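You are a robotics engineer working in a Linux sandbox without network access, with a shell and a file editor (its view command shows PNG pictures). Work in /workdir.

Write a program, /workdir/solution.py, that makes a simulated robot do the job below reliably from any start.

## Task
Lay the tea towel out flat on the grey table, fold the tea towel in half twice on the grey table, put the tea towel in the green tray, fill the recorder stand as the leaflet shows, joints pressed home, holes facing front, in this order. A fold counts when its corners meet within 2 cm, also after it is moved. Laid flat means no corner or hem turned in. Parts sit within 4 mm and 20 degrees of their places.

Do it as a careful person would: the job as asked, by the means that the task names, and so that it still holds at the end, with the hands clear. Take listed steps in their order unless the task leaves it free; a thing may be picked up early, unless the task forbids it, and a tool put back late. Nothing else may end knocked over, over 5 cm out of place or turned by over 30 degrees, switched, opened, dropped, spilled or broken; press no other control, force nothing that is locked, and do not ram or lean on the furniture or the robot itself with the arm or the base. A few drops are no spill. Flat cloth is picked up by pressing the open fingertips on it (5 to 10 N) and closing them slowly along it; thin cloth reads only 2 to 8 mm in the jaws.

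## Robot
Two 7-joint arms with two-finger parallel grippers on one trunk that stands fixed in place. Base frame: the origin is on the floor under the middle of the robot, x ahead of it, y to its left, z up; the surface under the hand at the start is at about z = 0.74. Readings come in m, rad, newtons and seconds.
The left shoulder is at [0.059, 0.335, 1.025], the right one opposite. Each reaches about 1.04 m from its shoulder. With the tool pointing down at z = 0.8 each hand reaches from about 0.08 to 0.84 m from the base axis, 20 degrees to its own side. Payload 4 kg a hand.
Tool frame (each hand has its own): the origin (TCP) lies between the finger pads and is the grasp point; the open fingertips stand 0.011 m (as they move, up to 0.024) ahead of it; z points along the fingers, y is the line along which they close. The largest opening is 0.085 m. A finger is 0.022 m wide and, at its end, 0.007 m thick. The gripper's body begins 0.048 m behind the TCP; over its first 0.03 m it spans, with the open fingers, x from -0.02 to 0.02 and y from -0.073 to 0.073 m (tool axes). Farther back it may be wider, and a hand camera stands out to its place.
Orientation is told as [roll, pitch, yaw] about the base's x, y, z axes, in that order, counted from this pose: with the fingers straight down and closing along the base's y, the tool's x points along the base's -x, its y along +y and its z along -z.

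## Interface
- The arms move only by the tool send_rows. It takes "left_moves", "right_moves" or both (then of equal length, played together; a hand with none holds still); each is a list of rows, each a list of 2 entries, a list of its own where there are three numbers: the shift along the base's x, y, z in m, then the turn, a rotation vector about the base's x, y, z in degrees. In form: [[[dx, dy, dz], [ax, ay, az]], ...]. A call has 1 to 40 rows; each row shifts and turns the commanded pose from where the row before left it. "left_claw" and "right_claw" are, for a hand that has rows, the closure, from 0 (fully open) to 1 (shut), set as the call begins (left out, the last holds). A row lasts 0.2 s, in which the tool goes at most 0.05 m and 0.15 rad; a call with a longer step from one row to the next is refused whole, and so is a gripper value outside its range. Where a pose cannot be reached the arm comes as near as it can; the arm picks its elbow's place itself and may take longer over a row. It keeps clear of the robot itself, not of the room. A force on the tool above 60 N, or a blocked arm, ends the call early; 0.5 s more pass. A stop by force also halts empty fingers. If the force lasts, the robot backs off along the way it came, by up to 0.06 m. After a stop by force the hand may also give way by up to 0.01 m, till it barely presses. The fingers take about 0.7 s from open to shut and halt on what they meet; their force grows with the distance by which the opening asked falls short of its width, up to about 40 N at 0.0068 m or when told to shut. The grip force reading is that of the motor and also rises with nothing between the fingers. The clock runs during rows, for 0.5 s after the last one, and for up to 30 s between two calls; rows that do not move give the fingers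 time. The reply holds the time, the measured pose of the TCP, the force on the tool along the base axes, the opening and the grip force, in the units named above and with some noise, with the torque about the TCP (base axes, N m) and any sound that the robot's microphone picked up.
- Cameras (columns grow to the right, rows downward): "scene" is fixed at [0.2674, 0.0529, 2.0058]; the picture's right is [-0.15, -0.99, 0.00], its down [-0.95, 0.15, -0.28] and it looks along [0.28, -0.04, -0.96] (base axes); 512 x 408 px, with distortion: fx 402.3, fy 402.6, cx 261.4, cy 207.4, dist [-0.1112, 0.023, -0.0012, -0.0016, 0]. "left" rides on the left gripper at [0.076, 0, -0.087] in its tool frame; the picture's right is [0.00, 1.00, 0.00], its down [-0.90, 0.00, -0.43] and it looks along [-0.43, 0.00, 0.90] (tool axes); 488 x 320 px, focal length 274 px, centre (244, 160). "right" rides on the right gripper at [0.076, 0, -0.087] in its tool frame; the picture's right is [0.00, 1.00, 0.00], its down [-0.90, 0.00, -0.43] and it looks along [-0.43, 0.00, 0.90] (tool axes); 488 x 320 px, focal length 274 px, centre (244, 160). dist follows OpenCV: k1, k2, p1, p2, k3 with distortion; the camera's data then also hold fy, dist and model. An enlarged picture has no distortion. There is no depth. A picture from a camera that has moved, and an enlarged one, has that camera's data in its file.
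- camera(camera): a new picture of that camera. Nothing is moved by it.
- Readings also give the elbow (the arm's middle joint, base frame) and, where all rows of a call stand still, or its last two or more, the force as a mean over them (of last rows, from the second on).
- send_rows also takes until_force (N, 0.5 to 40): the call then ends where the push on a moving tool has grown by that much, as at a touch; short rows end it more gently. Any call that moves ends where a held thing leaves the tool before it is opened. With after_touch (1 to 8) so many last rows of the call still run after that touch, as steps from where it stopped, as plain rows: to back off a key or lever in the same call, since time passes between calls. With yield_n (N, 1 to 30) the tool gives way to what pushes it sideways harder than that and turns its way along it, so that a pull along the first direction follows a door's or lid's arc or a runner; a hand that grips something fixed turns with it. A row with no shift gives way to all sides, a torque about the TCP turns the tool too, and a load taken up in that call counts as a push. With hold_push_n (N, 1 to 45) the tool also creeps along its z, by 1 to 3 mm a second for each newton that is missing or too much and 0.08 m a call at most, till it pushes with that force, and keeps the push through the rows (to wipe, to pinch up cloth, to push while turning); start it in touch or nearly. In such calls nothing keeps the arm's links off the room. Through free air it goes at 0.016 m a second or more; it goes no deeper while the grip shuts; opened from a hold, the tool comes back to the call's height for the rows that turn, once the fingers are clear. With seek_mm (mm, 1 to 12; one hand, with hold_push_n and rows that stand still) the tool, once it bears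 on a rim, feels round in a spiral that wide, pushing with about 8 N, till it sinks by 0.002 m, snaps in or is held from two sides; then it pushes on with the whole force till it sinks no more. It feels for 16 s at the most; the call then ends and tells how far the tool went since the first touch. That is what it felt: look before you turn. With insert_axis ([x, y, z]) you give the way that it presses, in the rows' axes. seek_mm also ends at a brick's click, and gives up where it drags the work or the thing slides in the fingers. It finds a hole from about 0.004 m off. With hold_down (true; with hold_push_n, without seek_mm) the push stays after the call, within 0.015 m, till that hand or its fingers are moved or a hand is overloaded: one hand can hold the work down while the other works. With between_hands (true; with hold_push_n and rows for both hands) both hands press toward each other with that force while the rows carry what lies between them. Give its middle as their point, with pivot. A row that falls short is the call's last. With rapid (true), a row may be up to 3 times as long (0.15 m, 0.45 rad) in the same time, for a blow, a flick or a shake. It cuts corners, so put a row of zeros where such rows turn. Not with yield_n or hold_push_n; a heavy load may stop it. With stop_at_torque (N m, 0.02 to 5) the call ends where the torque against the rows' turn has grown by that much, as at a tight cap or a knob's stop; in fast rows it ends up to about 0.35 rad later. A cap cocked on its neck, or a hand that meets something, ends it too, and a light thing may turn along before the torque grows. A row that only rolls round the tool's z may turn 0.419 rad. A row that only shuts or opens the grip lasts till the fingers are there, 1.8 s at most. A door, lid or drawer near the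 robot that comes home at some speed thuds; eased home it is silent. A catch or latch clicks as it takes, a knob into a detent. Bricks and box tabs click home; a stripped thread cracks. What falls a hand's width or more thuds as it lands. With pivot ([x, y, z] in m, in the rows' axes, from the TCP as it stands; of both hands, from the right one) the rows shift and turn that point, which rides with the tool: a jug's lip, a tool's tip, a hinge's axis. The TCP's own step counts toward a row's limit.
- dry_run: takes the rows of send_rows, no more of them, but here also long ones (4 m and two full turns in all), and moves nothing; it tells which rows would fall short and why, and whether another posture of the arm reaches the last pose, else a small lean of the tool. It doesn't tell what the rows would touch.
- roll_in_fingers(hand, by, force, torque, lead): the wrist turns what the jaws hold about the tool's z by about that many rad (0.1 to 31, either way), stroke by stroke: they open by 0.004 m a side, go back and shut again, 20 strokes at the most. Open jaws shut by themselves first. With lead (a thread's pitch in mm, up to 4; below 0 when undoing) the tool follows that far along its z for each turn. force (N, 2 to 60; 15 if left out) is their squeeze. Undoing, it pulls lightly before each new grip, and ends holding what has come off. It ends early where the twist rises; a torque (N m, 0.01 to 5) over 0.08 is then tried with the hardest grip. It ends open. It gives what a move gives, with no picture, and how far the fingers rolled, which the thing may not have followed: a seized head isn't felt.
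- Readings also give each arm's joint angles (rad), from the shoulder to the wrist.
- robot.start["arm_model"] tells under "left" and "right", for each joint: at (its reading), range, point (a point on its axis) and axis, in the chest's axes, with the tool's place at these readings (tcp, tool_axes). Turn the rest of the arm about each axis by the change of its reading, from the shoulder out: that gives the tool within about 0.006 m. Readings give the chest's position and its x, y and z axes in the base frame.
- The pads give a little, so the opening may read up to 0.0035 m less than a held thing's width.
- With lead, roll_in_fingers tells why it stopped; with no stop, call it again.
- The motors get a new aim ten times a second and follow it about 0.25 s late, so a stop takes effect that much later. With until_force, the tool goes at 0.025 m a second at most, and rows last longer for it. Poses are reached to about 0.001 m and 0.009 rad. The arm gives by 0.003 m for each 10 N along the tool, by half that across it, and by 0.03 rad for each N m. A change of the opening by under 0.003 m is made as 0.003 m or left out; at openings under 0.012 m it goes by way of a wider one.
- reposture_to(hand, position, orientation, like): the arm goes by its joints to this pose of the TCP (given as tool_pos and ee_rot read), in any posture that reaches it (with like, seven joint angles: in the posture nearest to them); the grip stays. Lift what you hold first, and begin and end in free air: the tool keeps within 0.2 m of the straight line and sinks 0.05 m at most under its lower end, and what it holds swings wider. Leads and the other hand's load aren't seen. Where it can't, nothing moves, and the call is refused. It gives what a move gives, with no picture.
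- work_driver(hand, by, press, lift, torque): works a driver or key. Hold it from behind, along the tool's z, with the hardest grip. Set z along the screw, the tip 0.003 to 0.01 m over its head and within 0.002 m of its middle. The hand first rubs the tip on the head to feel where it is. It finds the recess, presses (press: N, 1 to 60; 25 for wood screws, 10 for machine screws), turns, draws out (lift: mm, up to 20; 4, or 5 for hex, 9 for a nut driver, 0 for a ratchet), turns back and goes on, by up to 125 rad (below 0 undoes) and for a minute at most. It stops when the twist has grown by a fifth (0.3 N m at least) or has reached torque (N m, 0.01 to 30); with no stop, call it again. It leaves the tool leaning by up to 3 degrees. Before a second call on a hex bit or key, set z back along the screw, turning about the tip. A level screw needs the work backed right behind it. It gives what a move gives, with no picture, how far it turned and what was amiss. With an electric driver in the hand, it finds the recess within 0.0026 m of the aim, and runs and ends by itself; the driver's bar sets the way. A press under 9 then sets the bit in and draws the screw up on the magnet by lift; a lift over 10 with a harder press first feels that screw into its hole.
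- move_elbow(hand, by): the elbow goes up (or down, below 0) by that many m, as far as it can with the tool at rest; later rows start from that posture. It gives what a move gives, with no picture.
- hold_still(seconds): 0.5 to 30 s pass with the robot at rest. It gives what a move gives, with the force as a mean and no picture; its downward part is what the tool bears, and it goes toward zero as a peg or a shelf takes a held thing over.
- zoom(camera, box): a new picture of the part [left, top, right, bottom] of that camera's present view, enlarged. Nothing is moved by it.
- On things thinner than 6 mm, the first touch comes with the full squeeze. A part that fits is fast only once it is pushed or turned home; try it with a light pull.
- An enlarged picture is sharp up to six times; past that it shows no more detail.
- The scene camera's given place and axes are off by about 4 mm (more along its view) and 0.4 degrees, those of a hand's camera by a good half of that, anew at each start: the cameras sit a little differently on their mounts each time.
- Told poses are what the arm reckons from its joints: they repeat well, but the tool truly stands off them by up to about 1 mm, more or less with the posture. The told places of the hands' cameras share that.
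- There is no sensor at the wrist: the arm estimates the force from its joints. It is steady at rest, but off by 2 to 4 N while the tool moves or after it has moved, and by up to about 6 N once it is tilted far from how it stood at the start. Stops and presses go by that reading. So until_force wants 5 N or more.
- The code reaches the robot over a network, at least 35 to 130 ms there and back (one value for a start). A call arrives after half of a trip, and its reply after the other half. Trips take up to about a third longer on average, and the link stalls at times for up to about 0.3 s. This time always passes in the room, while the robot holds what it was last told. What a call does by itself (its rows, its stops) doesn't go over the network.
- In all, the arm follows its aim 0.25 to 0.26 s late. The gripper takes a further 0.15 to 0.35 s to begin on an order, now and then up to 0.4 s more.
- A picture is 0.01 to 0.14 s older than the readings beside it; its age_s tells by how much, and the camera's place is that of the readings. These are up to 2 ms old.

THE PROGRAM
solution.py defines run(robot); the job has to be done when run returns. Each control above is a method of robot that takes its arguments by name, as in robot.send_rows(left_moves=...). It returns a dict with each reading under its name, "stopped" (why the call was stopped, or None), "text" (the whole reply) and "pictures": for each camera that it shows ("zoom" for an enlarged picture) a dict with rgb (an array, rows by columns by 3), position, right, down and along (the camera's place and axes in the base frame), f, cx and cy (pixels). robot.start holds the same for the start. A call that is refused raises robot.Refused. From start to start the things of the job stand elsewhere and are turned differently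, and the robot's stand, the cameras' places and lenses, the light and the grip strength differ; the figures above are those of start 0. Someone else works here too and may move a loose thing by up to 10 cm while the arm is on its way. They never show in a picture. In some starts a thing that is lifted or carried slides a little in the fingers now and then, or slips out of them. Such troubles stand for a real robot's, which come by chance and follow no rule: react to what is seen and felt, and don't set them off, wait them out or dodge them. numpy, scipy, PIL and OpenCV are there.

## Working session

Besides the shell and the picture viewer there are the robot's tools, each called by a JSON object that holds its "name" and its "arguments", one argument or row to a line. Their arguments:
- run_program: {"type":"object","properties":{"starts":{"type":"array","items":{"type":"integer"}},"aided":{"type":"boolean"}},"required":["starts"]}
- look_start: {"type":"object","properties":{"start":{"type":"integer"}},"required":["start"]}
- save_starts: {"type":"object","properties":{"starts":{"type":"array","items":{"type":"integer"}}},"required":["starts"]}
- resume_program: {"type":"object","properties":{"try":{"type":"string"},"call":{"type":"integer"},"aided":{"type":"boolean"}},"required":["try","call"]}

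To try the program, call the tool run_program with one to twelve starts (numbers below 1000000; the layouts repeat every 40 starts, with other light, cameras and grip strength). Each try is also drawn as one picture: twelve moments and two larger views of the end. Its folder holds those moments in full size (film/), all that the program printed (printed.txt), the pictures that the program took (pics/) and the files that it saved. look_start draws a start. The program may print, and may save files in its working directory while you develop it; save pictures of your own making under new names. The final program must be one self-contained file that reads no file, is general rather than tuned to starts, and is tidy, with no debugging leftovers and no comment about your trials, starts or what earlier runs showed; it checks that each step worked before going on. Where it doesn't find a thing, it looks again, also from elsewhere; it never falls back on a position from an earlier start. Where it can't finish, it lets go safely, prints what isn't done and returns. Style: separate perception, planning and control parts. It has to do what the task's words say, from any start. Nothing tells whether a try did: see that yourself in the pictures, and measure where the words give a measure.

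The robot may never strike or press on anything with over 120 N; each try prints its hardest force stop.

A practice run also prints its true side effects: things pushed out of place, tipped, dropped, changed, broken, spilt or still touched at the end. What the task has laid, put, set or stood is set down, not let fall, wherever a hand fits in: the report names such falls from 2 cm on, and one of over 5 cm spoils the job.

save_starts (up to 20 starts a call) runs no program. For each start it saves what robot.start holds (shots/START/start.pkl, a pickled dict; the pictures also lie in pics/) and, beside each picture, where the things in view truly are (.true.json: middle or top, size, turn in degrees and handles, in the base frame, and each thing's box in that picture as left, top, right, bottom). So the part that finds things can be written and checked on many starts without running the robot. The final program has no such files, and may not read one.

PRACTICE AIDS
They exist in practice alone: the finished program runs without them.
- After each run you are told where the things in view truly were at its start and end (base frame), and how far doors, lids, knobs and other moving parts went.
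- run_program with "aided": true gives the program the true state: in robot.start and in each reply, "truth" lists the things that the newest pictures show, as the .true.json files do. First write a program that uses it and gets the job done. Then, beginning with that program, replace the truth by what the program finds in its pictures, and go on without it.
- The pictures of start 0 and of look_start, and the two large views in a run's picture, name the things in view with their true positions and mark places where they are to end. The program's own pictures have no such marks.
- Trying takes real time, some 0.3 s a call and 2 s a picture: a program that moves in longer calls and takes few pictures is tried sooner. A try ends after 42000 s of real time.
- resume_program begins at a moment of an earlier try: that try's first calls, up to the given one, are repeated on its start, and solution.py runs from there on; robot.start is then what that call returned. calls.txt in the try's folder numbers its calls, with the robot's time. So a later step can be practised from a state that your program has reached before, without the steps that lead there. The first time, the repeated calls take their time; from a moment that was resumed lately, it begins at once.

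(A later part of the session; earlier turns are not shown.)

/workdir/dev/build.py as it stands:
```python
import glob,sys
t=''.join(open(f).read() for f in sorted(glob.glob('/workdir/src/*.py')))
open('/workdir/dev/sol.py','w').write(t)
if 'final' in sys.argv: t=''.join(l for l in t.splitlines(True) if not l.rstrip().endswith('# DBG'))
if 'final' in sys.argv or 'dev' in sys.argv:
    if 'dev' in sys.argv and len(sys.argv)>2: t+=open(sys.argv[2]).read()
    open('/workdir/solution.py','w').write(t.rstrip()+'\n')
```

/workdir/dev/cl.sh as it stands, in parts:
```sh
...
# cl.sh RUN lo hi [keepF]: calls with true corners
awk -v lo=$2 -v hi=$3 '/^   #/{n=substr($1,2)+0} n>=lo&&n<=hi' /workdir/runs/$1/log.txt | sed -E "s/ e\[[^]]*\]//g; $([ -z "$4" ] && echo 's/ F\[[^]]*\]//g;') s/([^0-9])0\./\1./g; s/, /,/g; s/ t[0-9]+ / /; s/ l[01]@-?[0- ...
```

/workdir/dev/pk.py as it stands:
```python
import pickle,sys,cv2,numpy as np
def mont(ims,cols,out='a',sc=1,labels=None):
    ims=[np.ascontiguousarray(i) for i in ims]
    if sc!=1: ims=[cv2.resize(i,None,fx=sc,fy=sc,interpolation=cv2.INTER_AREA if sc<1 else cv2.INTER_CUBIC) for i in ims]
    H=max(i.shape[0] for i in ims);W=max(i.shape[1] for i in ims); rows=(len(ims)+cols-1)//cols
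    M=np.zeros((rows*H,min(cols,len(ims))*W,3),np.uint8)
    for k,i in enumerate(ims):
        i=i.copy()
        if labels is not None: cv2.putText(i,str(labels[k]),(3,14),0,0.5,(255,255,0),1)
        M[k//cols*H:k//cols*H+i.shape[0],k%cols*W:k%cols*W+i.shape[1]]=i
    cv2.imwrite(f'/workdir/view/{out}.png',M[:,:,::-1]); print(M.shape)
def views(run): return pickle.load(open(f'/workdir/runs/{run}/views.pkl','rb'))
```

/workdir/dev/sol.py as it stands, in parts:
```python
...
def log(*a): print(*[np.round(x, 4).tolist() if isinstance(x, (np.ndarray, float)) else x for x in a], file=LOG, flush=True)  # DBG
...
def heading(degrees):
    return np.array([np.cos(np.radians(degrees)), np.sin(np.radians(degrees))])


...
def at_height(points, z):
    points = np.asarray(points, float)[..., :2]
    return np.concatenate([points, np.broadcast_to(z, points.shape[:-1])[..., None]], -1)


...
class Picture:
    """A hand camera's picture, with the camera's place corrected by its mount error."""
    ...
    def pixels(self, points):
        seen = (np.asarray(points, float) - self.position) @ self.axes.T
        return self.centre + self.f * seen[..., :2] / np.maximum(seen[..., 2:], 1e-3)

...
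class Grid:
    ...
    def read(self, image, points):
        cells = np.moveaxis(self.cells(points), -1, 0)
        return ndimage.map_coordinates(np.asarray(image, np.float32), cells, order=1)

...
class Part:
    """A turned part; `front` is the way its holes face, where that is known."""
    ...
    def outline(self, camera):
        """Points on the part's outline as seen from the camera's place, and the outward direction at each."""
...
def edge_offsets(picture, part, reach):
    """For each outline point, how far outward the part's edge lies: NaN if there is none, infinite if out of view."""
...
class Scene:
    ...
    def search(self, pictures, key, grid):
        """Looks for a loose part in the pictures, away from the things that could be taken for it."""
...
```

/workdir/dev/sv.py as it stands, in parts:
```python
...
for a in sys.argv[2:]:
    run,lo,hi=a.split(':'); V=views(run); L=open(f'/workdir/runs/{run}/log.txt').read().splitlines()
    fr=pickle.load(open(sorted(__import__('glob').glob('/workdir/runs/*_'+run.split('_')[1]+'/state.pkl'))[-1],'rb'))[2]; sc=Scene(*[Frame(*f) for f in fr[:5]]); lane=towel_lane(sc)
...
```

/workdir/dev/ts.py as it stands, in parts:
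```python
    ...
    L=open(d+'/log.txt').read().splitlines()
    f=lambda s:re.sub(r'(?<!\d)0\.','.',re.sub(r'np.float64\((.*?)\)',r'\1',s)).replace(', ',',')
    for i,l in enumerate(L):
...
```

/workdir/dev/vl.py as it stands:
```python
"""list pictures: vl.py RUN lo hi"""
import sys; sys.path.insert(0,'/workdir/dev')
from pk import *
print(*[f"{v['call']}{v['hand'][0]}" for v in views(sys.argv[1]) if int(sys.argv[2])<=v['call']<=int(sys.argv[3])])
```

```bash
cd /workdir && awk '/^FIT/{f++} f>=1 && f<=3' runs/095_start154/log.txt | grep -v "find\|elbow\|mount\|score" | sed -E 's/ e\[[^]]*\]//g; s/([^0-9])0\./\1./g; s/, /,/g; s/np.float64//' | cut -c1-210 | head -60; python dev/vl.py 095_start154 262 330
```

```text
FIT ('rod','orange')
   #267 t596 r<[.6608,-.3435,1.0328] y29 l14@29> F[-1.7,-.2,-.5] g.0851  
inspect [orange rod [.7435,-.2973,.855] tilt 4.4@74 front None] .943 ('T',[.748,-.296,.855],4,-171.0)
   #269 t601 r<[.7467,-.2975,1.0622] y149 l15@-32> F[.4,-1.0,-1.5] g.0851  
inspect [orange rod [.7473,-.2949,.855] tilt 3.9@74 front None] .6882 ('T',[.748,-.296,.855],4,-171.0)
plan Transfer(take=<[.7481,-.2893,.9497] y210 l10@14>,put=<[.7473,-.1507,.9559] y210 l12@30>,opening=(.0268),target=[orange rod [.7482,-.1502,.861] tilt .0@0 front None],room=.014,seats=True)
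   #271 t605 r<[.7472,-.2884,1.0275] y210 l10@14> F[-.2,.2,1.4] g.0269  
hover .1552 [orange rod [.7469,-.2954,.855] tilt 3.9@74 front None] ('T',[.748,-.296,.855],4,-171.0)
   #273 t607 r<[.7487,-.2893,.9469] y210 l9@13> F[-.7,.8,.3] g.0269  
   #274 t608 r<[.7487,-.2895,.9466] y210 l9@13> F[-.8,.6,.5] g.0129  
   #275 t610 r<[.7484,-.2896,.9921] y210 l9@13> F[-.2,-1.7,-1.4] g.0129  
   #276 t612 r<[.7287,-.1616,1.0197] y210 l12@31> F[-1.1,-.5,-1.3] g.0129  
   #277 t616 l<[.694,.0366,1.1219] y280 l36@-78> F[-.4,-.4,-.3] g.0851   the held thing left the tool; the commanded pose 
   #278 t619 l<[.4496,.4008,1.13] y270 l0@-90> F[1.1,-.6,-.4] g.0851  
TROUBLE it is not in the fingers
   #281 t621 r<[.7287,-.1626,1.0793] y210 l16@27> F[-1.2,-.4,-.9] g.0  
FIT ('rod','orange')
   #282 t627 r<[.5261,-.2285,1.0492] y325 l5@-32> F[.0,-.3,-.6] g.0851  
   #284 t630 r<[.6527,-.1891,1.0477] y250 l4@-116> F[1.0,-.7,-.2] g.0851  
   #286 t635 r<[.6524,-.3909,1.0478] y110 l5@111> F[-1.5,.4,1.2] g.0851  
   #288 t639 r<[.5283,-.3511,1.0491] y35 l5@35> F[.1,.0,-1.4] g.0851  
   #290 t653 r<[.608,-.1137,.9173] y265 l14@-95> F[.5,-.9,.4] g.0851  
inspect [orange rod [.6099,-.2153,.75] tilt 88.3@-157 front None] .9655 ('T',[.609,-.212,.758],91,25.0)
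   #292 t660 r<[.5354,-.258,.926] y49 l8@29> F[.2,.1,.1] g.0851  
   #295 t664 r<[.5304,-.2679,.9261] y35 l10@35> F[-.6,.0,-1.6] g.0851  
inspect [orange rod [.6091,-.2123,.7537] tilt 90.1@-155 front None] .8963 ('T',[.609,-.212,.758],91,25.0)
   #297 t671 r<[.5062,-.2585,.9253] y249 l12@0> F[.9,-1.3,-1.2] g.0851  
   #300 t678 r<[.4953,-.254,.894] y349 l14@-12> F[.3,-.4,-.9] g.0851  
inspect [cream foot [.5445,-.2649,.7802] tilt .1@-31 front None] .9787 ('T',[.546,-.265,.781],0,-172.0)
   holes .7916434 20.0
plan Transfer(take=<[.5445,-.2649,.8062] y328 l0@149>,put=<[.4617,.0284,.797] y328 l0@0>,opening=(.045),target=[cream foot [.4617,.0284,.771] tilt .0@0 front None],room=.014,seats=False)
   #302 t682 r<[.5448,-.2653,.8817] y328 l0@-144> F[-.3,.4,.5] g.0451  
hover 1.03 [cream foot [.5446,-.2646,.7802] tilt .1@-32 front -172] ('T',[.546,-.265,.781],0,-172.0)
   #304 t684 r<[.5444,-.2655,.806] y328 l0@91> F[1.7,.0,.2] g.0451  
   #305 t686 r<[.5444,-.2654,.8062] y328 l0@58> F[1.5,.0,.2] g.028  
   #306 t687 r<[.5441,-.2646,.8507] y328 l0@58> F[-.9,.2,-1.2] g.028  
   #307 t690 r<[.4809,.0166,.8709] y328 l0@58> F[-.6,-.1,-.2] g.028  
   #308 t692 r<[.4616,.0276,.8092] y328 l0@58> F[.8,.1,1.5] g.028  
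   #309 t693 r<[.4618,.0276,.8097] y328 l0@58> F[.8,.1,1.5] g.028  
   #310 t696 r<[.4621,.0276,.7964] y328 l0@58> F[-.2,.4,.6] g.028 6   the force on the tool changed by as much as was a
   #311 t697 r<[.4622,.0278,.7963] y328 l0@-144> F[-.3,.2,-.2] g.0549  
   #312 t699 r<[.4622,.0281,.8358] y328 l0@-144> F[-.3,.6,-2.3] g.0549  
   #313 t700 r<[.4622,.028,.8358] y328 l0@-144> F[-.3,.6,-2.3] g.0549  
   #314 t701 r<[.4622,.029,.9105] y328 l0@-144> F[.0,-1.5,-1.5] g.0549  
FIT ('rod','orange')
   #315 t705 r<[.6083,-.1164,.9222] y265 l15@-94> F[2.5,-1.7,-1.1] g.0851  
inspect [orange rod [.6091,-.2132,.7538] tilt 90.5@-155 front None] 1.03 ('T',[.609,-.212,.758],91,25.0)
   #317 t712 r<[.5287,-.2574,.922] y60 l12@29> F[-.4,-.3,-.6] g.0851  
   #320 t717 r<[.5186,-.2755,.9212] y34 l14@35> F[-.5,.0,-.9] g.0851  
inspect [orange rod [.6092,-.212,.7551] tilt 90.8@-155 front None] 1.009 ('T',[.609,-.212,.758],91,25.0)
   #322 t725 r<[.5318,-.2476,.9518] y277 l14@-2> F[-.1,.9,-1.2] g.0851  
   #325 t732 r<[.5357,-.2395,.9511] y349 l15@-12> F[1.0,-1.0,-1.4] g.0851  
inspect [red head [.6075,-.2546,.8104] tilt .1@-120 front None] 1.03 ('T',[.609,-.255,.811],0,-171.0)
   holes .84974813 22.0
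plan Transfer(take=<[.6075,-.2546,.8524] y330 l0@60>,put=<[.4552,.1782,.843] y330 l0@0>,opening=(.0456),target=[red head [.4552,.1782,.801] tilt .0@0 front None],room=.014,seats=False)
   #327 t735 r<[.6081,-.255,.9277] y330 l0@76> F[-.9,.5,.2] g.0451  
hover .9166 [red head [.6076,-.2541,.8104] tilt .1@-126 front -170] ('T',[.609,-.255,.811],0,-171.0)
   #329 t737 r<[.6076,-.2542,.8525] y330 l0@15> F[.6,-.3,.9] g.0451  
   #330 t738 r<[.6071,-.2542,.8523] y330 l0@-8> F[.5,-.6,.2] g.0311  
   #331 t740 r<[.6068,-.2543,.8976] y330 l0@-3> F[.3,.2,-.4] g.0311  
262r 264r 266r 268r 270r 272r 279r 280r 283r 285r 287r 289r 291r 296r 301r 303r 316r 321r 326r 328r
```

```bash
cd /workdir && cat > dev/fl.sh <<'E'
#!/bin/bash
# fl.sh RUN lo hi [grep -v pattern]: log between calls
awk -v lo=$2 -v hi=$3 '/^   #/{n=substr($1,2)+0} n>=lo&&n<=hi' /workdir/runs/$1/log.txt | grep -v "${4:-@@@}" | sed -E 's/([^0-9])0\./\1./g; s/, /,/g; s/np.float64//g; s/ t[0-9]+ / /; s/ +/ /g; s/the force on the tool changed by as much as was a/TOUCH/; s/opening=.*room/room/' | cut -c1-${W:-170}
E
chmod +x dev/fl.sh; grep "^mount" runs/095_start154/log.txt | head -12; grep "^inspect \[blue middle\|^inspect \[red middle" runs/095_start154/log.txt | cut -c1-140 | sed -n '1,4p;15,24p'; grep "^mount" runs/095_start157/log.txt | head -5; cat src/10_picture.py | sed -n 60,132p
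```

```text
mount [-0.5456, -0.3948, -2.8357, -0.084, 0.1015, -0.0494] 296 130 514
mount [2.6659, 1.6905, -2.0875, 0.2929, 0.0541, -0.0491] 335 74 775
mount [3.3924, 2.7459, -2.4711, 0.1965, 0.119, -0.0511] 943 236 2568
mount [2.7185, 1.8216, -2.3889, 0.2946, 0.047, -0.0441] 941 238 2782
mount [3.0674, 2.3867, -2.4377, 0.243, 0.0888, -0.0814] 952 217 2606
mount [2.8163, 1.9303, -2.6221, 0.2995, 0.0598, -0.0686] 978 208 2564
mount [2.9275, 2.384, -2.6864, 0.2528, 0.0741, -0.0779] 961 194 2562
mount [2.8155, 2.0539, -1.941, 0.2425, 0.0576, -0.0357] 934 236 2530
mount [2.8435, 1.7756, -2.0496, 0.3104, 0.0689, -0.0878] 1024 231 2664
mount [2.666, 2.3082, -2.8013, 0.2681, 0.0475, -0.0306] 995 216 2653
mount [2.7842, 2.4572, -2.5674, 0.2308, 0.0549, -0.0406] 977 210 2646
mount [3.0157, 2.2216, -2.2682, 0.2398, 0.0677, -0.0241] 987 245 2737
inspect [blue middle [0.7346, -0.2347, 0.8354] tilt 0.4@149 front None] 0.1722 ('T', [0.735, -0.235, 0.835], 0, -171.0)
inspect [blue middle [0.7348, -0.2348, 0.8354] tilt 0.4@151 front None] 0.2548 ('T', [0.735, -0.235, 0.835], 0, -171.0)
inspect [blue middle [0.7343, -0.2345, 0.8357] tilt 0.5@138 front None] 0.1685 ('T', [0.735, -0.235, 0.835], 0, -171.0)
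inspect [blue middle [0.7345, -0.2345, 0.8357] tilt 0.5@141 front None] 0.1136 ('T', [0.735, -0.235, 0.835], 0, -171.0)
inspect [blue middle [0.7343, -0.2345, 0.8358] tilt 0.4@144 front None] 0.1685 ('T', [0.735, -0.235, 0.835], 0, -171.0)
inspect [blue middle [0.7346, -0.2345, 0.8358] tilt 0.4@147 front None] 0.2908 ('T', [0.735, -0.235, 0.835], 0, -171.0)
inspect [red middle [0.6822, -0.3115, 0.8347] tilt 0.2@-154 front None] 0.1758 ('T', [0.682, -0.312, 0.835], 0, -171.0)
inspect [red middle [0.6821, -0.3115, 0.8347] tilt 0.2@-148 front None] 0.1758 ('T', [0.682, -0.312, 0.835], 0, -171.0)
inspect [red middle [0.682, -0.3117, 0.8357] tilt 0.2@-96 front None] 0.1758 ('T', [0.682, -0.312, 0.835], 0, -171.0)
inspect [red middle [0.6818, -0.3117, 0.8357] tilt 0.2@-100 front None] 0.1758 ('T', [0.682, -0.312, 0.835], 0, -171.0)
inspect [red middle [0.6825, -0.3118, 0.8345] tilt 0.3@-149 front None] 0.1758 ('T', [0.682, -0.312, 0.835], 0, -171.0)
inspect [red middle [0.6821, -0.3119, 0.8345] tilt 0.3@-147 front None] 1.03 ('T', [0.682, -0.312, 0.835], 0, -171.0)
inspect [red middle [0.6821, -0.312, 0.8345] tilt 0.3@-147 front None] 0.1758 ('T', [0.682, -0.312, 0.835], 0, -171.0)
inspect [red middle [0.6821, -0.312, 0.8345] tilt 0.3@-146 front None] 0.1578 ('T', [0.682, -0.312, 0.835], 0, -171.0)
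mount [-2.1018, 0.271, -4.1533, -0.1966, -0.2396, -0.0704] 235 105 558
mount [-0.0008, 3.0014, -1.5938, 0.0176, -0.3811, 0.136] 335 37 694
mount [0.8357, 2.2259, -0.9875, 0.0866, -0.2862, 0.0713] 958 128 2316
mount [2.2054, 2.4016, -1.2594, 0.0704, -0.1485, 0.0395] 1029 116 2220
mount [1.4761, 2.1285, -1.2824, 0.1112, -0.2194, 0.0346] 1065 148 2421

    def world(self, cells):
        return self.frame.world((np.asarray(cells) - (self.shape - 1) / 2) * self.step)

    def cells(self, points):
        return self.frame.local(points) / self.step + (self.shape - 1) / 2

    def read(self, image, points):
        cells = np.moveaxis(self.cells(points), -1, 0)
        return ndimage.map_coordinates(np.asarray(image, np.float32), cells, order=1)

    def disc(self, diameter):
        size = int(diameter / self.step) // 2 * 2 + 1
        return cv2.getStructuringElement(cv2.MORPH_ELLIPSE, (size, size))


def log_colour(rgb):
    return np.log(cv2.GaussianBlur(rgb.astype(np.float32), (0, 0), 0.6) + 6)


def table_grey(pictures):
    """The commonest dull colour on the table top before the robot: this camera's rendering of its grey."""
    places = at_height(Grid(Frame(np.array([0.58, 0.0]), 0), (0.28, 0.9), 0.006).points, TABLE_Z)
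    colours = np.concatenate([values[seen] for values, seen in (p.sample(log_colour(p.rgb), places) for p in pictures)])
    colours = colours[(np.ptp(colours, axis=1) < 0.4) & (colours[:, 1] > 3.8)]
    stretch = lambda c: np.stack([(c[:, 0] - c[:, 1]) * 4, (c[:, 2] - c[:, 1]) * 4, c[:, 1]], 1)
    everything = stretch(colours)
    counts = [(np.abs(everything - seed).max(1) < 0.12).sum() for seed in everything[::100]]
    return np.median(colours[np.abs(everything - everything[::100][np.argmax(counts)]).max(1) < 0.12], 0)


def tones(rgb, grey):
    """Redness, blueness and brightness as logarithms, all zero on the grey table."""
    red, green, blue = np.moveaxis(log_colour(rgb) - grey, -1, 0)
    return np.stack([red - green, blue - green, green], -1).astype(np.float32)


def mount_error(pictures):
    """The shift and turn of a hand camera that make its views of the same details agree."""
    sift, found = cv2.SIFT_create(1500, contrastThreshold=0.02), []
    for picture in pictures:
        large = cv2.resize(cv2.cvtColor(picture.rgb, cv2.COLOR_RGB2GRAY), None, fx=2, fy=2,
                           interpolation=cv2.INTER_CUBIC)
        marks, looks = sift.detectAndCompute(large, None)
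        pixels = (np.array([mark.pt for mark in marks]).reshape(-1, 2) - 0.75) / 2
        clear = picture.shows(pixels)
        found.append((pixels[clear], looks[clear]) if clear.sum() > 1 else None)
    pairs = []
    for i, j in itertools.combinations(range(len(pictures)), 2):
        if found[i] and found[j] and length(pictures[i].position - pictures[j].position) > 0.03:
            matches = [(a.queryIdx, a.trainIdx) for a, b in cv2.BFMatcher().knnMatch(found[i][1], found[j][1], 2)
                       if a.distance < 0.75 * b.distance]
            first, second = np.array(matches, int).reshape(-1, 2).T
            pairs.append((i, j, found[i][0][first], found[j][0][second]))
    spread = np.repeat([0.003, np.radians(0.25)], 3)

    def misses(scaled):
        views = [Picture(p.data, scaled * spread) for p in pictures]
        out = []
        for i, j, first, second in pairs:
            a, b = views[i].rays(first), views[j].rays(second)
            base = unit(views[j].position - views[i].position)
            reach = np.hypot(np.linalg.norm(np.cross(a, base), axis=1), np.linalg.norm(np.cross(b, base), axis=1))
            out.append(np.cross(a, b) @ base / reach * FOCAL)
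        return np.concatenate(out + [scaled * 0.3])

    scaled = np.zeros(6)
    for tolerance in (2.0, 0.7, 0.3):
        scaled = optimize.least_squares(misses, scaled, loss='cauchy', f_scale=tolerance).x
    log('mount', scaled * spread * np.repeat([1000, 57.3], 3), (np.abs(misses(scaled)) < .5).sum(), (np.abs(misses(0 * scaled)) < .5).sum(), len(misses(scaled)))  # DBG
    return scaled * spread
```

```bash
cd /workdir && python dev/vl.py 095_start154 515 545; python dev/vl.py 095_start154 638 650; python dev/vl.py 095_start157 550 620; dev/fl.sh 095_start157 505 552 "find\|score" | cut -c1-190
```

```text
516r 522r 524r 527r 529r 531r 536r 541r 543r
639r 645r 647r
551r 552r 554l 556r 559l 561r 562r 564l 566r 569l 571r 572r 574l 576r 588r 590r 596l 598r 599r 609r 611l 617r 619r
 #505 r<[.5341,-.2887,.8902] y105 l14@105> F[-.7,-.8,1.6] g.0851 e[.3,-.32,1.37] 
inspect [blue head [.5114,-.2229,.7557] tilt 90.3@46 front None] 1.03 ('T',[.51,-.223,.755],89,47.0)
 #507 r<[.5849,-.1988,.89] y195 l15@-165> F[-.1,-.5,1.2] g.0848 e[.38,-.26,1.29] 
inspect [blue head [.5108,-.223,.7556] tilt 89.4@45 front None] 1.03 ('T',[.51,-.223,.755],89,47.0)
plan Transfer(take=<[.5074,-.2303,.7715] y229 l40@-147>,put=<[.5071,-.2386,.7936] y255 l50@75>,room=.012437475314759187,seats=False)
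 #509 r<[.5077,-.2301,.8476] y229 l40@-147> F[-1.0,-.4,2.0] g.0399 e[.42,-.23,1.22] 
hover 1.03 [blue head [.5102,-.2226,.7556] tilt 89.4@45 front None] ('T',[.51,-.223,.755],89,47.0)
 #511 r<[.5074,-.2301,.7711] y229 l40@-147> F[-1.3,-1.8,1.5] g.0399 e[.44,-.23,1.18] 
 #512 r<[.5071,-.2301,.7707] y229 l41@-147> F[-1.7,-.5,1.1] g.0264 e[.44,-.23,1.18] 
 #513 r<[.5076,-.2299,.8159] y229 l41@-147> F[-1.6,-1.7,-.6] g.0264 e[.43,-.23,1.2] 
 #514 r<[.5042,-.2449,.8494] y242 l17@129> F[-1.1,-1.5,.3] g.0264 e[.33,-.4,1.34] 
 elbow right -.408 .0 .024 dev .0066 1.8
 #516 r<[.5029,-.2508,.8499] y246 l26@93> F[-.4,-.4,.4] g.0264 e[.3,-.4,1.36] 
 elbow right -.206 .0 .014 dev .0018 1.3
 #518 r<[.5022,-.2522,.8505] y248 l30@87> F[-.8,-.3,2.0] g.0264 e[.3,-.39,1.36] 
 elbow right -.08 .0 .0022 dev .0003 1.0
 #520 r<[.5021,-.2551,.8511] y249 l35@82> F[-.6,.0,1.3] g.0264 e[.3,-.41,1.36] 
 elbow right -.068 .0 .026 dev .0002 .9
 #522 r<[.5021,-.2565,.8514] y251 l40@79> F[-.1,-1.2,1.2] g.0264 e[.3,-.42,1.36] 
 elbow right -.087 .0 .052 dev .0003 1.0
 #524 r<[.5016,-.2579,.8515] y253 l45@77> F[-.8,-.8,1.8] g.0264 e[.31,-.44,1.35] 
 elbow right -.082 -.0 .033 dev .0003 .9
 #526 r<[.5012,-.2607,.8516] y254 l50@75> F[-.7,-.2,2.0] g.0264 e[.31,-.46,1.34] 
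 #527 r<[.504,-.2469,.8319] y255 l50@75> F[-1.3,-1.3,2.2] g.0264 e[.33,-.46,1.32] the right upper arm leant on something,up to 14 N
 elbow right -.101 -.0 .031 dev .0005 .9
 #529 r<[.5067,-.2358,.8067] y255 l50@74> F[-.7,.7,1.7] g.0264 e[.35,-.45,1.31] 
 #530 r<[.5074,-.2385,.807] y255 l50@74> F[.0,.1,1.7] g.0264 e[.35,-.45,1.31] 
 #531 r<[.5072,-.2381,.807] y255 l50@74> F[-.1,.0,1.7] g.0264 e[.35,-.45,1.31] 
 #532 r<[.5072,-.2374,.7942] y255 l50@74> F[-1.1,-1.0,2.8] g.0264 e[.36,-.46,1.3] 6 TOUCH
 #533 r<[.5072,-.2374,.7942] y255 l50@74> F[-.8,-.7,2.2] g.0492 e[.36,-.46,1.3] 
 #534 r<[.4977,-.2628,.8187] y255 l50@75> F[-.9,-.5,2.2] g.0492 e[.33,-.46,1.32] the right upper arm leant on something,up to 25 N
 #535 r<[.4982,-.2633,.8192] y255 l50@75> F[-1.1,-.3,2.1] g.0492 e[.33,-.46,1.32] the right upper arm leant on something,up to 19 N
 #536 r<[.4976,-.2643,.8949] y255 l50@75> F[-.5,-1.3,1.8] g.0492 e[.28,-.44,1.36] the right upper arm leant on something,up to 17 N
FIT ('head','blue')
 #537 r<[.4975,-.263,.9001] y255 l50@75> F[-1.1,.8,1.0] g.0851 e[.28,-.43,1.37] the arm was blocked; the commanded pose is now th the right forearm leant on something,up 
TROUBLE stopped in row 2 (right hand): the arm was blocked; the commanded pose is now the measured one
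 #538 r<[.4951,-.2604,.9368] y255 l50@76> F[-.9,-.5,2.3] g.0851 e[.26,-.42,1.38] the arm was blocked; the commanded pose is now th the right forearm leant on something,up
FIT ('head','blue')
 #539 r<[.4394,-.2182,.9415] y357 l14@-3> F[-.9,-1.0,1.4] g.0851 e[.14,-.31,1.44] the right forearm leant on something,up to 6 N
inspect [blue head [.5121,-.2226,.801] tilt .0@-3 front None] .9787 ('T',[.512,-.222,.801],0,132.0)
 holes .749071 -44.0
plan Transfer(take=<[.5104,-.2224,.8427] y353 l20@-7>,put=<[.6434,-.068,1.0607] y50 l20@50>,room=.014,seats=True)
 #541 r<[.5099,-.2226,.9172] y353 l20@-7> F[-.4,-.2,1.5] g.0452 e[.19,-.29,1.42] 
hover .9315 [blue head [.5121,-.2224,.801] tilt .0@-5 front 133] ('T',[.512,-.222,.801],0,132.0)
 #543 r<[.51,-.2231,.8432] y352 l20@-7> F[-.9,-.2,2.4] g.0452 e[.24,-.26,1.4] 
 #544 r<[.5105,-.2231,.843] y352 l20@-7> F[-.6,-.6,2.7] g.0314 e[.24,-.26,1.4] 
 #545 r<[.5101,-.223,.8879] y352 l20@-7> F[-.5,.0,1.0] g.0314 e[.21,-.28,1.42] 
 #546 r<[.6266,-.0897,1.1162] y119 l19@38> F[-1.1,-.3,1.9] g.0314 e[.24,-.21,1.38] 
 #547 r<[.6607,-.0511,1.116] y50 l20@50> F[-1.2,-.6,2.1] g.0314 e[.29,-.18,1.35] 
 #548 l<[.5981,.1259,1.2429] y290 l29@-70> F[1.3,1.2,.3] g.0851 e[.25,.28,1.39] 
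 #550 l<[.4495,.4001,1.1291] y270 l0@-180> F[1.0,.7,.3] g.0851 e[.15,.32,1.44] 
in hand [.0011,-.0,-.0027] .9104 1 [blue head [.6604,-.0513,1.0763] tilt .5@62 front -170] ('T',[.661,-.051,1.074],0,-170.0)
stand Frame(origin=array([ .60016619,-.07446145]),angle=(10.00744568025005)) .0 [.6,-.074,.765]
```

```bash
cd /workdir && cat src/50_reach.py; python dev/m.py 3 0.8 095_start154:522,524,647 095_start157:551,552,617
```

```text
# ============================================================================
# Planning
# ============================================================================

SHOULDER = {'left': np.array([0.06, 0.335, 1.025]), 'right': np.array([0.06, -0.335, 1.025])}
UPPER_ARM, FOREARM, WRIST_TO_TCP = 0.421, 0.314, 0.31
WIDEST = 0.0853
CAMERA_IN_TOOL = np.array([0.076, 0.0, -0.087])
CAMERA_TILT = 25.5
DOWN_AXES = np.diag([-1.0, 1.0, -1.0])


def lean_matrix(lean):
    return turned([lean[1], -lean[0], 0], 1)


class Pose:
    """A tool pose: turned by `yaw` about the vertical, then tipped so that the fingers point toward `lean`.

    The length of `lean` is the angle from straight down. At yaw 180 the camera is on the far side.
    """

    def __init__(self, p, yaw=180.0, lean=(0, 0)):
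        self.p, self.yaw, self.lean = np.array(p, float), float(yaw), np.array(lean, float)
        self.axes = lean_matrix(self.lean) @ turned(UP, self.yaw) @ DOWN_AXES

    @staticmethod
    def of(p, axes, near_yaw=180.0):
        lean = unit(axes[:2, 2]) * np.degrees(np.arccos(np.clip(-axes[2, 2], -1, 1)))
        upright = lean_matrix(lean).T @ axes @ DOWN_AXES
        return Pose(p, near_yaw + wrap(bearing(upright[:, 0]) - near_yaw), lean)

    def shifted(self, by):
        return Pose(self.p + (at_height(by, 0.0) if len(by) == 2 else by), self.yaw, self.lean)

    def at_z(self, z):
        return Pose(at_height(self.p, z), self.yaw, self.lean)

    def backed(self, by):
        return self.shifted(-by * self.axes[:, 2])

    def toward(self, other, t):
        return Pose(self.p + t * (other.p - self.p), self.yaw + t * (other.yaw - self.yaw),
                    self.lean + t * (other.lean - self.lean))

    def turn_to(self, other):
        return abs(other.yaw - self.yaw) + length(other.lean - self.lean)

    def world(self, points):
        return self.p + np.asarray(points) @ self.axes.T

    def local(self, points):
        return (np.asarray(points) - self.p) @ self.axes

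    def __repr__(s): return f'<{np.round(s.p, 4).tolist()} y{s.yaw:.0f} l{length(s.lean):.0f}@{bearing(s.lean):.0f}>'  # DBG


def middle_yaw(hand, pose):
    """The yaw at which the last wrist joint is in the middle of its range."""
    return 180 + bearing(pose.backed(WRIST_TO_TCP).p - SHOULDER[hand])


def wrist_span(hand, pose):
    return length(pose.backed(WRIST_TO_TCP).p - SHOULDER[hand])


def forearm_to(wrist):
    """The direction of the forearm, elbow up, for a wrist that far from its shoulder."""
    span, along = length(wrist), unit(wrist)
    foot = (UPPER_ARM ** 2 - FOREARM ** 2 + span ** 2) / (2 * span)
    return unit((span - foot) * along - np.sqrt(UPPER_ARM ** 2 - foot ** 2) * unit(UP - along[2] * along))


def in_reach(hand, pose, twist=158):
    """Whether the arm gets to the pose elbow up, with room in its joints.

    The wrist has to stay bent downward: where it straightens, the elbow swings out sideways.
    """
    wrist = pose.p - WRIST_TO_TCP * pose.axes[:, 2] - SHOULDER[hand]
    near_trunk = wrist[0] < 0.08 + 0.1 * max(0, -SIDE[hand] * wrist[1])
    if near_trunk or not 0.31 < length(wrist) < 0.71 or abs(pose.yaw - 180 - bearing(wrist)) > twist:
        return False
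    forearm, outward = forearm_to(wrist), at_height(unit(wrist[:2]), 0.0)
    under = forearm[2] * outward - (forearm @ outward) * UP
    return forearm @ pose.axes[:, 2] > np.cos(np.radians(108)) and under @ pose.axes[:, 2] > 0.2


def eased(hand, pose, way=None, most=50):
    """The pose, leaned no more than the arm needs: along `way`, else along the line from the shoulder."""
    way = unit((pose.p - SHOULDER[hand])[:2]) if way is None else way
    options = (Pose(pose.p, pose.yaw, pose.lean + way * lean) for lean in sorted(range(-most, most + 1, 2), key=abs))
    return next((option for option in options if in_reach(hand, option, twist=np.inf)), None)


def unwound(hand, pose):
    """The same pose with its yaw inside the last joint's range."""
    middle = middle_yaw(hand, pose)
    return Pose(pose.p, middle + wrap(pose.yaw - middle), pose.lean)


def eye(target, yaw, tilt, distance):
    """The pose whose camera looks at the target along `yaw`, `tilt` away from straight down."""
    pose = Pose(np.zeros(3), yaw, heading(yaw) * (tilt - CAMERA_TILT))
    sight = lean_matrix(heading(yaw) * tilt) @ -UP
    return pose.shifted(np.asarray(target) - sight * distance - pose.world(CAMERA_IN_TOOL))


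def finger_reach(opening):
    """How far the fingertips stand ahead of the TCP."""
    return np.sqrt(0.0571 ** 2 - (opening / 2 - 0.0051) ** 2) - 0.032


def hand_balls(opening):
    """Balls (x, y, z, radius in the tool frame) that fill the fingers, the gripper, the camera and the wrist."""
    inner, tip = opening / 2, finger_reach(opening)
    links = [((inner + 0.0035, tip - 0.0035), (inner + 0.008, tip - 0.04), 0.011, 0.004),
             ((inner + 0.008, tip - 0.04), (inner + 0.0255, tip - 0.051), 0.0135, 0.007),
             ((inner + 0.0255, tip - 0.051), (0.062, -0.08), 0.0135, 0.007),
             ((inner + 0.008, tip - 0.046), (0.0132, -0.077), 0.0195, 0.007)]
    balls = [(x, side * y, z, radius) for start, end, half_width, radius in links for y, z in np.linspace(start, end, 5)
             for x in np.linspace(radius - half_width, half_width - radius, 3) for side in (1, -1)]
    balls += [(0, y, -0.1, 0.034) for y in (-0.012, 0.012)] + [(0, 0, z, 0.046) for z in np.arange(-0.33, -0.12, 0.025)]
    balls += [(x, y, -0.102, 0.02) for x in (-0.038, 0.055, 0.08) for y in (-0.012, 0.012)]
    return np.array(balls)


def placed(balls, pose):
    return np.column_stack([pose.world(balls[:, :3]), balls[:, 3]])


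@dataclass(eq=False)
class Block:
    """An upright box to keep clear of."""
    frame: Frame
    size: np.ndarray
    top: float

    def distance(self, points):
        return outside(*(np.abs(self.frame.local(points)) - np.asarray(self.size) / 2).T, points[:, 2] - self.top)


class Tent(Block):
    """A folded card that stands on its two long edges."""

    def distance(self, points):
        x, y = np.abs(self.frame.local(points)).T
        slope = unit([self.top - TABLE_Z, self.size[0] / 2])
        return outside(x * slope[0] + (points[:, 2] - self.top) * slope[1] - 0.01, y - self.size[1] / 2 - 0.01,
                       points[:, 2] - self.top)


class OtherHand:
    """The hand that stays where it is, with the margin that the robot keeps from it."""

    def __init__(self, pose):
        self.balls = placed(np.array([(0, 0, z, 0.085) for z in np.arange(-0.33, 0, 0.05)] + [(0.06, 0, -0.1, 0.07)]), pose)

    def distance(self, points):
        return (np.linalg.norm(points[:, None] - self.balls[:, :3], axis=2) - self.balls[:, 3]).min(1)


def clearance(balls, obstacles):
    return min((float((thing.distance(balls[:, :3]) - balls[:, 3]).min()) for thing in obstacles), default=1.0)


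def room_blocks(table):
    """The walls behind and to the right of the table, and the robot's own stand."""
    return [Block(Frame(table.world([TABLE_SIZE[0] / 2 + 0.5, 0]), table.angle), (1, 4), 3),
            Block(Frame(table.world([0, -TABLE_SIZE[1] / 2 - 0.5]), table.angle), (4, 1), 3),
            Block(Frame(np.zeros(2), 0), (0.35, 0.94), 0.75)]


class Chain:
    """An arm's joints, for foreseeing where its elbow goes."""

    def __init__(self, model, chest):
        self.zero, self.axes = np.array(model['at']), np.array(model['axis'], float)
        self.points = np.vstack([model['point'], model['tcp']]) + chest

    def joints(self, angles):
        points, axes = self.points.copy(), self.axes.copy()
        for i, angle in enumerate(np.degrees(angles - self.zero)):
            turn = turned(axes[i], angle)
            points[i + 1:] = points[i] + (points[i + 1:] - points[i]) @ turn.T
            axes[i + 1:] = axes[i + 1:] @ turn.T
        return points, axes

    def jacobian(self, angles):
        points, axes = self.joints(angles)
        return np.vstack([np.cross(axes, points[7] - points[:7]).T, axes.T])

    def safe_rows(self, angles, rows, walls):
        """How many of the rows can run before the elbow has swung too far aside or toward a wall."""
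        angles = np.array(angles, float)
        for count, (shift, turn) in enumerate(rows):
            for _ in range(2):
                angles += np.linalg.pinv(self.jacobian(angles), 0.01) @ np.r_[shift, np.radians(turn)] / 2
            shoulder, elbow, wrist = self.joints(angles)[0][[1, 3, 5]]
            aside = unit(np.cross(UP, wrist - shoulder))
            swing = (elbow - shoulder) @ aside
            room, best = (clearance(np.array([[*place, 0]]), walls) for place in (elbow, elbow - swing * aside))
            if abs(swing) > 0.15 or abs(angles[2]) > 0.8 or room < min(0.11, best - 0.025):
                return count
        return len(rows)

    def untwisting(self, angles):
        """Postures, all with the same tool pose, that take the twist out of the upper arm and so raise the elbow."""
        angles, count, postures = np.array(angles, float), int(abs(angles[2]) / 0.45) + 1, []
        step = -angles[2] / count / 10
        for _ in range(count):
            for _ in range(10):
                jacobian = self.jacobian(angles)
                angles += np.insert(np.linalg.pinv(np.delete(jacobian, 2, 1), 0.01) @ (-step * jacobian[:, 2]), 2, step)
            postures.append(angles.copy())
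        return postures


def way_clearance(poses, balls, obstacles):
    """The least clearance along straight legs between poses."""
    steps = [a.toward(b, t) for a, b in zip(poses, poses[1:])
             for t in np.linspace(0, 1, int(length(b.p - a.p) / 0.012 + a.turn_to(b) / 8) + 2)]
    return clearance(np.concatenate([placed(balls, pose) for pose in steps]), obstacles)


def route(hand, start, goal, balls, obstacles):
    """Poses that lead up, across and down to the goal, no higher than need be; None if there is no way."""
    def climb(pose, z):
        return [eased(hand, pose.at_z(level)) for level in np.linspace(pose.p[2], z, int((z - pose.p[2]) / 0.09) + 2)[1:]]

    walls = obstacles[:2]
    beside_wall = min(clearance(placed(balls, pose), walls) for pose in (start, goal))
    for bulge in (0, 0.1):
        for z in np.arange(max(start.p[2], goal.p[2]), 1.35, 0.025):
            up, down = climb(start, z), climb(goal, z)
            if None in up + down:
                break
            ends = [pose.shifted([0, bulge]) for pose in (up[-1], down[-1])]
            across = [eased(hand, ends[0].toward(ends[1], t)) for t in (np.linspace(0, 1, 5) if bulge else (0.25, 0.5, 0.75))]
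            level = [up[-1], *across, down[-1]]
            if None not in across and way_clearance(level, balls, obstacles[2:]) > 0.022 \
                    and way_clearance(level, balls, walls) > min(0.022, beside_wall - 0.003):
                return [*up, *across, *down[::-1], goal]
    return None


def viewpoint(hand, target, yaw, tilt, distance, obstacles, screens=()):
    """A clear, reachable camera pose near the one asked for, with no screen before the target; None if there is none."""
    changes = sorted(itertools.product(range(-40, 41, 10), range(-30, 21, 5), range(0, 21, 4)),
                     key=lambda c: abs(c[0]) + 2 * abs(c[1]) + 2 * c[2])
    balls = hand_balls(WIDEST)
    for more_yaw, more_tilt, farther in changes:
        pose = unwound(hand, eye(target, yaw + more_yaw, tilt + more_tilt, distance + farther / 100))
        sight = np.column_stack([np.linspace(target, pose.world(CAMERA_IN_TOOL), 30)[2:], np.full(28, 0.012)])
        if in_reach(hand, pose) and clearance(placed(balls, pose), obstacles) > 0.03 and clearance(sight, screens) > 0:
            return pose
    return None

(512, 1170, 3)
```

View /workdir/view/a.png

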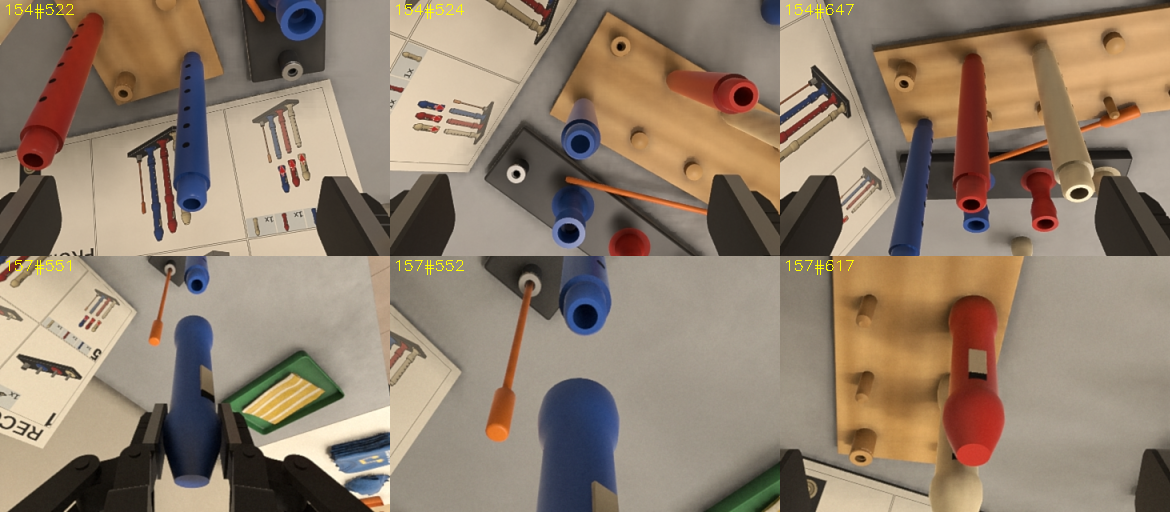

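```bash
cd /workdir && cat > dev/rq.py <<'E'
"""seating errors: est - true for held part and stand"""
import sys,glob,re,numpy as np
for d in sorted(sum((glob.glob(f'/workdir/runs/{p}*') for p in sys.argv[1:]),[])):
    o=[];cur=''
    for l in open(d+'/log.txt'):
        if l.startswith('in hand'):
            m=re.search(r"\[(\w+) (\w+) (\[.*?\]) tilt ([\d.]+)@\S+ front (\S+)\] \('T', (\[.*?\]), (\d+), (\S+)\)",l)
            if not m: continue
            e=(np.array(eval(m[3]))-eval(m[6]))*1000; cur=f"{m[1][0]}{m[2][0]}({e[0]:.0f},{e[1]:.0f},{e[2]:.0f}"+(f";{(float(m[5])-float(m[8])+180)%360-180:.0f}" if m[5]!='None' else '')+')'; n=0
        elif l.startswith('short'): n+=1
        elif l.startswith('seated') or 'did not go in' in l:
            m=re.search(r"front (\S+)\].*'T', (\[.*?\]), (\d+), (\S+)\)",l)
            o.append(cur.replace('-0','0')+('x%d'%n if n>2 else '')+(f"{(float(m[4])-float(m[1])+180)%360-180:+.0f}" if m and m[1]!='None' else ''))
    print(d.split('start')[1],*o)
E
python dev/rq.py 095; sed -n 1,24p src/20_scene.py
```

```text
120 or(-1,0,2) bf(0,1,1;1)-4 rf(-1,1,0;0)+0 cf(0,0,0;7)-9 bm(0,0,-1;1)-1 rm(-1,0,-1;0)+0 cm(0,0,1;1)-1 bh(0,0,0;0)+0 rh(-1,0,0;2)-1 ch(0,0,0;1)+0
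122 or(-1,0,0) bf(0,0,0;-1)-5 rf(-1,0,0;0)+1 cf(1,0,1;-7)+16 bm(0,0,0;1)-2 rm(0,0,-2;1)-1 cm(0,0,0;1)+0 bh(0,0,-1;-1)x5+1 rh(0,-1,0;2)-2 ch(0,1,-1;0)+1
123 or(-1,0,0) bf(0,1,-1;1)-5 rf(0,1,-3;0)-1 cf(1,-1,-2;13)-15 bm(0,0,-1;2)-1 rm(-1,0,-1;2)-2 cm(-1,-1,-1;-2)+3 bh(-1,1,-1;1)-2 rh(0,-1,-2;-2)+1 ch(1,0,-2;0)+0
125 bf(0,-1,1;2)-3 rf(0,0,1;1)-1 cf(0,0,-1;0)-1 bm(0,1,0;-3)+3 rm(1,0,1;-6)+7 cm(0,0,1;1)+0 bh(-1,0,0;1)x3+0 rh(-1,1,1;1)+0 ch(-1,0,0;4)-3
128 or(2,1,-1) bf(0,-2,-2;1)-6 rf(2,-1,-2;2)-6 cf(1,-1,2;1)-2 bm(1,0,-1;0)+0 rm(1,-1,-1;1)+0 cm(1,0,1;1)-1 bh(1,-1,1;1)-1 rh(1,-1,1;1)-1 ch(1,0,1;2)x7-3
133 or(0,-3,1) bf(-1,-1,1;0)+6 rf(0,-1,1;1)-1 cf(-1,0,1;2)-2 bm(-1,0,-1;1)-1 rm(-1,0,-2;2)-2 cm(-1,-1,0;1)+0 bh(0,-1,-1;-4)x9+4 rh(-1,-2,-1;3)-3 ch(-1,-1,0;3)-2
137 bf(-1,0,-1;0)+0 rf(-1,1,-1;1)-3 cf(-1,0,-1;0)+0 bm(0,0,-2;2)-3 rm(-1,1,-1;1)-2 cm(-1,0,-1;1)-1 bh(0,1,0;0)-2 rh(-1,1,-1;0)+0 ch(-1,0,0;0)+0
140 or(0,0,-1) bf(0,-1,0;0)+1 rf(0,-1,0;-1)+5 cf(1,0,0;0)+0 bm(-1,0,-2;2)-2 rm(-1,0,0;1)x3-2 cm(-1,-1,1;1)+0 bh(0,-1,-1;2)-2 rh(-1,-1,0;1)-2 ch(0,1,0;3)-2
150 or(0,1,1) bf(0,0,0;0)-2 rf(1,0,-1;0)+1 cf(0,0,1;0)+1 bm(0,-1,-1;6)-8 rm(0,0,1;1)-1 cm(-1,0,2;1)-1 bh(0,0,-1;2)-1 rh(0,0,0;-1)+1 ch(0,0,0;1)-1
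152 or(1,-1,1) bf(0,-1,-1;1)-4 rf(0,0,-1;0)+0 cf(0,0,-1;0)+0 bm(0,0,-2;0)x3-1 rm(0,-1,0;1)-1 cm(0,0,-1;1)-3 bh(0,-1,-1;-1)+1 rh(-1,0,0;0)+0 ch(0,1,-1;1)+0
154 bf(-1,1,0;-7)+8 rf(-1,0,-1;1)-2 cf(-1,0,-1;-4)+5 rm(0,0,1;1)-2 cm(0,0,0;0)-1 rh(0,0,-1;1)x6-1 ch(-2,1,0;1)+0
157 or(0,1,2) bf(0,-1,2;1)+6 rf(-1,-1,2;1)-17 cf(0,-1,2;2)-17 bm(0,1,-4;2)-2 rm(0,-1,3;3)-2 cm(-1,-1,3;1)-3 bh(0,-2,0;2)x3-2 ch(-1,-1,2;1)x19 ch(-1,1,3;1)-1
def ramp(values, low, high):
    return np.clip((values - low) / (high - low), 0, 1)


def likeness(name, tone):
    """How much each pixel, from 0 to 1, has the named colour."""
    r, b, light = np.moveaxis(tone, -1, 0)
    tint = np.hypot(r, b)
    return {
        'yellow': lambda: ramp(-b - r, 0.15, 0.45) * ramp(r, -0.05, 0.05),
        'green': lambda: ramp(-r, 0.08, 0.3) * ramp(-b, 0.0, 0.1),
        'red': lambda: ramp(r, 0.25, 0.7) * ramp(r + 1.3 * b, -0.05, 0.2),
        'blue': lambda: ramp(b - r, 0.05, 0.5) * ramp(b, 0.05, 0.15),
        'orange': lambda: np.maximum(ramp(r, 0.3, 0.42), ramp(r + 0.6 * b, 0.1, 0.18)) * ramp(-b - 0.33 * r, 0.0, 0.05),
        'cream': lambda: ramp(0.35 * np.maximum(light - 0.1, 0) - b, 0.1, 0.16) * ramp(b, -0.39, -0.28)
        * ramp(r, 0.25, 0.17) * ramp(r, -0.05, -0.01) * ramp(light - 2 * b, -0.35, -0.05),
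        'wood': lambda: ramp(r, 0.1, 0.2) * ramp(r, 0.42, 0.35) * ramp(-b, 0.15, 0.25) * ramp(-b - r, 0.35, 0.25),
        'black': lambda: ramp(light, -0.3, -0.55) * ramp(tint, 0.2, 0.1),
        'table': lambda: ramp(np.abs(light + 0.07), 0.4, 0.25) * ramp(tint, 0.1, 0.05),
        'bright': lambda: ramp(light - 1.5 * b, 0.1, 0.25) * ramp(tint, 0.3, 0.2),
    }[name]()


def mosaic(pictures, grid, name, z, unseen=0.0, merge=np.mean):
```

```bash
cd /workdir && grep -c "leant" runs/095*/log.txt | grep -v ":0"; cat dev/pk.py; python dev/build.py; cat > dev/rl.py <<'E'
"""recorder log events with their pictures"""
import sys,re,glob; sys.path.insert(0,'/workdir/dev')
from pk import *
import sol; from sol import *
sol.log=lambda *a:None
PART=r"\[(\w+) (\w+) (\[.*?\]) tilt ([\d.]+)@(\S+) front (\S+)\]"
def part_of(l):
    m=re.search(PART,l); t=np.radians(float(m[4])); ax=np.r_[np.sin(t)*heading(float(m[5])),np.cos(t)]
    p=Part(m[2],m[1],np.zeros(3),ax); p.base=np.array(eval(m[3]))-ax*p.length/2
    if m[6]!='None': p.front=at_height(heading(float(m[6])),0.)
    return p
def pic(v): return Picture(v,v['mount'],v['grey'])
def events(run,kinds):
    V=views(run); L=open(f'/workdir/runs/{run}/log.txt').read().splitlines()
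    for i,l in enumerate(L):
        if l.startswith(kinds):
            nxt=next((int(x.split()[0][1:]) for x in L[i:] if x.startswith('   #')),99999)
            yield l,[v for v in V if v['call']<nxt][-3:]
def draw(p,parts,reach=.003):
    im=cv2.resize(p.rgb,None,fx=2,fy=2)
    for part in parts:
        pts,n=part.outline(p.position); o=edge_offsets(p,part,reach)
        for a,b,c in zip(pts,n,o):
            cv2.circle(im,tuple((2*p.pixels(a)+.5).astype(int).tolist()),2,(0,255,0) if np.isfinite(c) else (255,0,255) if np.isnan(c) else (0,0,0),-1)
            if np.isfinite(c): cv2.circle(im,tuple((2*p.pixels(a+b*c)+.5).astype(int).tolist()),2,(255,255,0),-1)
    return im
E
cat > dev/t29.py <<'E'
from rl import *
ims=[]
for run,kind,call in (('095_start157','hover',617),('095_start154','inspect',522),('095_start154','inspect',647),('095_start154','hover',272)):
    for l,vs in events(run,(kind,)):
        if vs[-1]['call']==call:
            p=pic(vs[-1]); part=part_of(l); print(l[:150]); print(np.round(1000*edge_offsets(p,part,.004),1).tolist()); ims.append(draw(p,[part],.004)[:,250:730])
mont(ims,4,sc=.6)
E
cd dev; python t29.py
```

```text
runs/095_start157/log.txt:7
import pickle,sys,cv2,numpy as np
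def mont(ims,cols,out='a',sc=1,labels=None):
    ims=[np.ascontiguousarray(i) for i in ims]
    if sc!=1: ims=[cv2.resize(i,None,fx=sc,fy=sc,interpolation=cv2.INTER_AREA if sc<1 else cv2.INTER_CUBIC) for i in ims]
    H=max(i.shape[0] for i in ims);W=max(i.shape[1] for i in ims); rows=(len(ims)+cols-1)//cols
    M=np.zeros((rows*H,min(cols,len(ims))*W,3),np.uint8)
    for k,i in enumerate(ims):
        i=i.copy()
        if labels is not None: cv2.putText(i,str(labels[k]),(3,14),0,0.5,(255,255,0),1)
        M[k//cols*H:k//cols*H+i.shape[0],k%cols*W:k%cols*W+i.shape[1]]=i
    cv2.imwrite(f'/workdir/view/{out}.png',M[:,:,::-1]); print(M.shape)
def views(run): return pickle.load(open(f'/workdir/runs/{run}/views.pkl','rb'))
inspect [blue middle [0.7343, -0.2345, 0.8357] tilt 0.5@138 front None] 0.1685 ('T', [0.735, -0.235, 0.835], 0, -171.0)
[-1.0, -2.0, -1.6, -1.2, -0.8, -0.6, -0.2, -0.2, 0.0, 0.0, 0.4, 0.4, 0.2, 0.0, 0.0, 0.2, 0.2, 0.0, -0.2, -0.4, -0.4, -0.4, -0.4, -0.6, 0.0, 0.2, 0.2, 0.0, -1.0, -2.4, -2.4, -2.7, -2.4, -2.2, -2.0, -1.6]
inspect [red middle [0.6821, -0.3115, 0.8347] tilt 0.2@-148 front None] 0.1758 ('T', [0.682, -0.312, 0.835], 0, -171.0)
[-0.4, -0.8, -0.6, -0.6, -0.4, -0.2, -0.2, 0.0, -0.4, 0.4, 0.2, 0.2, 0.0, -0.6, -0.2, -0.6, 0.2, 0.2, -0.2, 0.2, 0.2, 0.2, 0.0, -0.2, -0.4, -0.6, -0.6, -0.4, -0.6, -0.6, -1.4, -1.4, -1.4, -1.4, -1.6, -1.6]
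hover 0.1552 [orange rod [0.7469, -0.2954, 0.855] tilt 3.9@74 front None] ('T', [0.748, -0.296, 0.855], 4, -171.0)
[0.2, 1.2, 0.0, 0.0, 0.2, 0.0, 0.0, 0.0, 3.2, inf, 0.4, nan, 1.6, 1.6, 0.4, 0.2, 0.0, 0.0, 0.4, 0.2, 3.2, inf, 0.2, -0.2, 0.0, -0.8, -1.2, -1.2, -1.2, -0.8, -2.0, -2.4, -3.0, -2.8, -2.2, nan]
(384, 864, 3)
```

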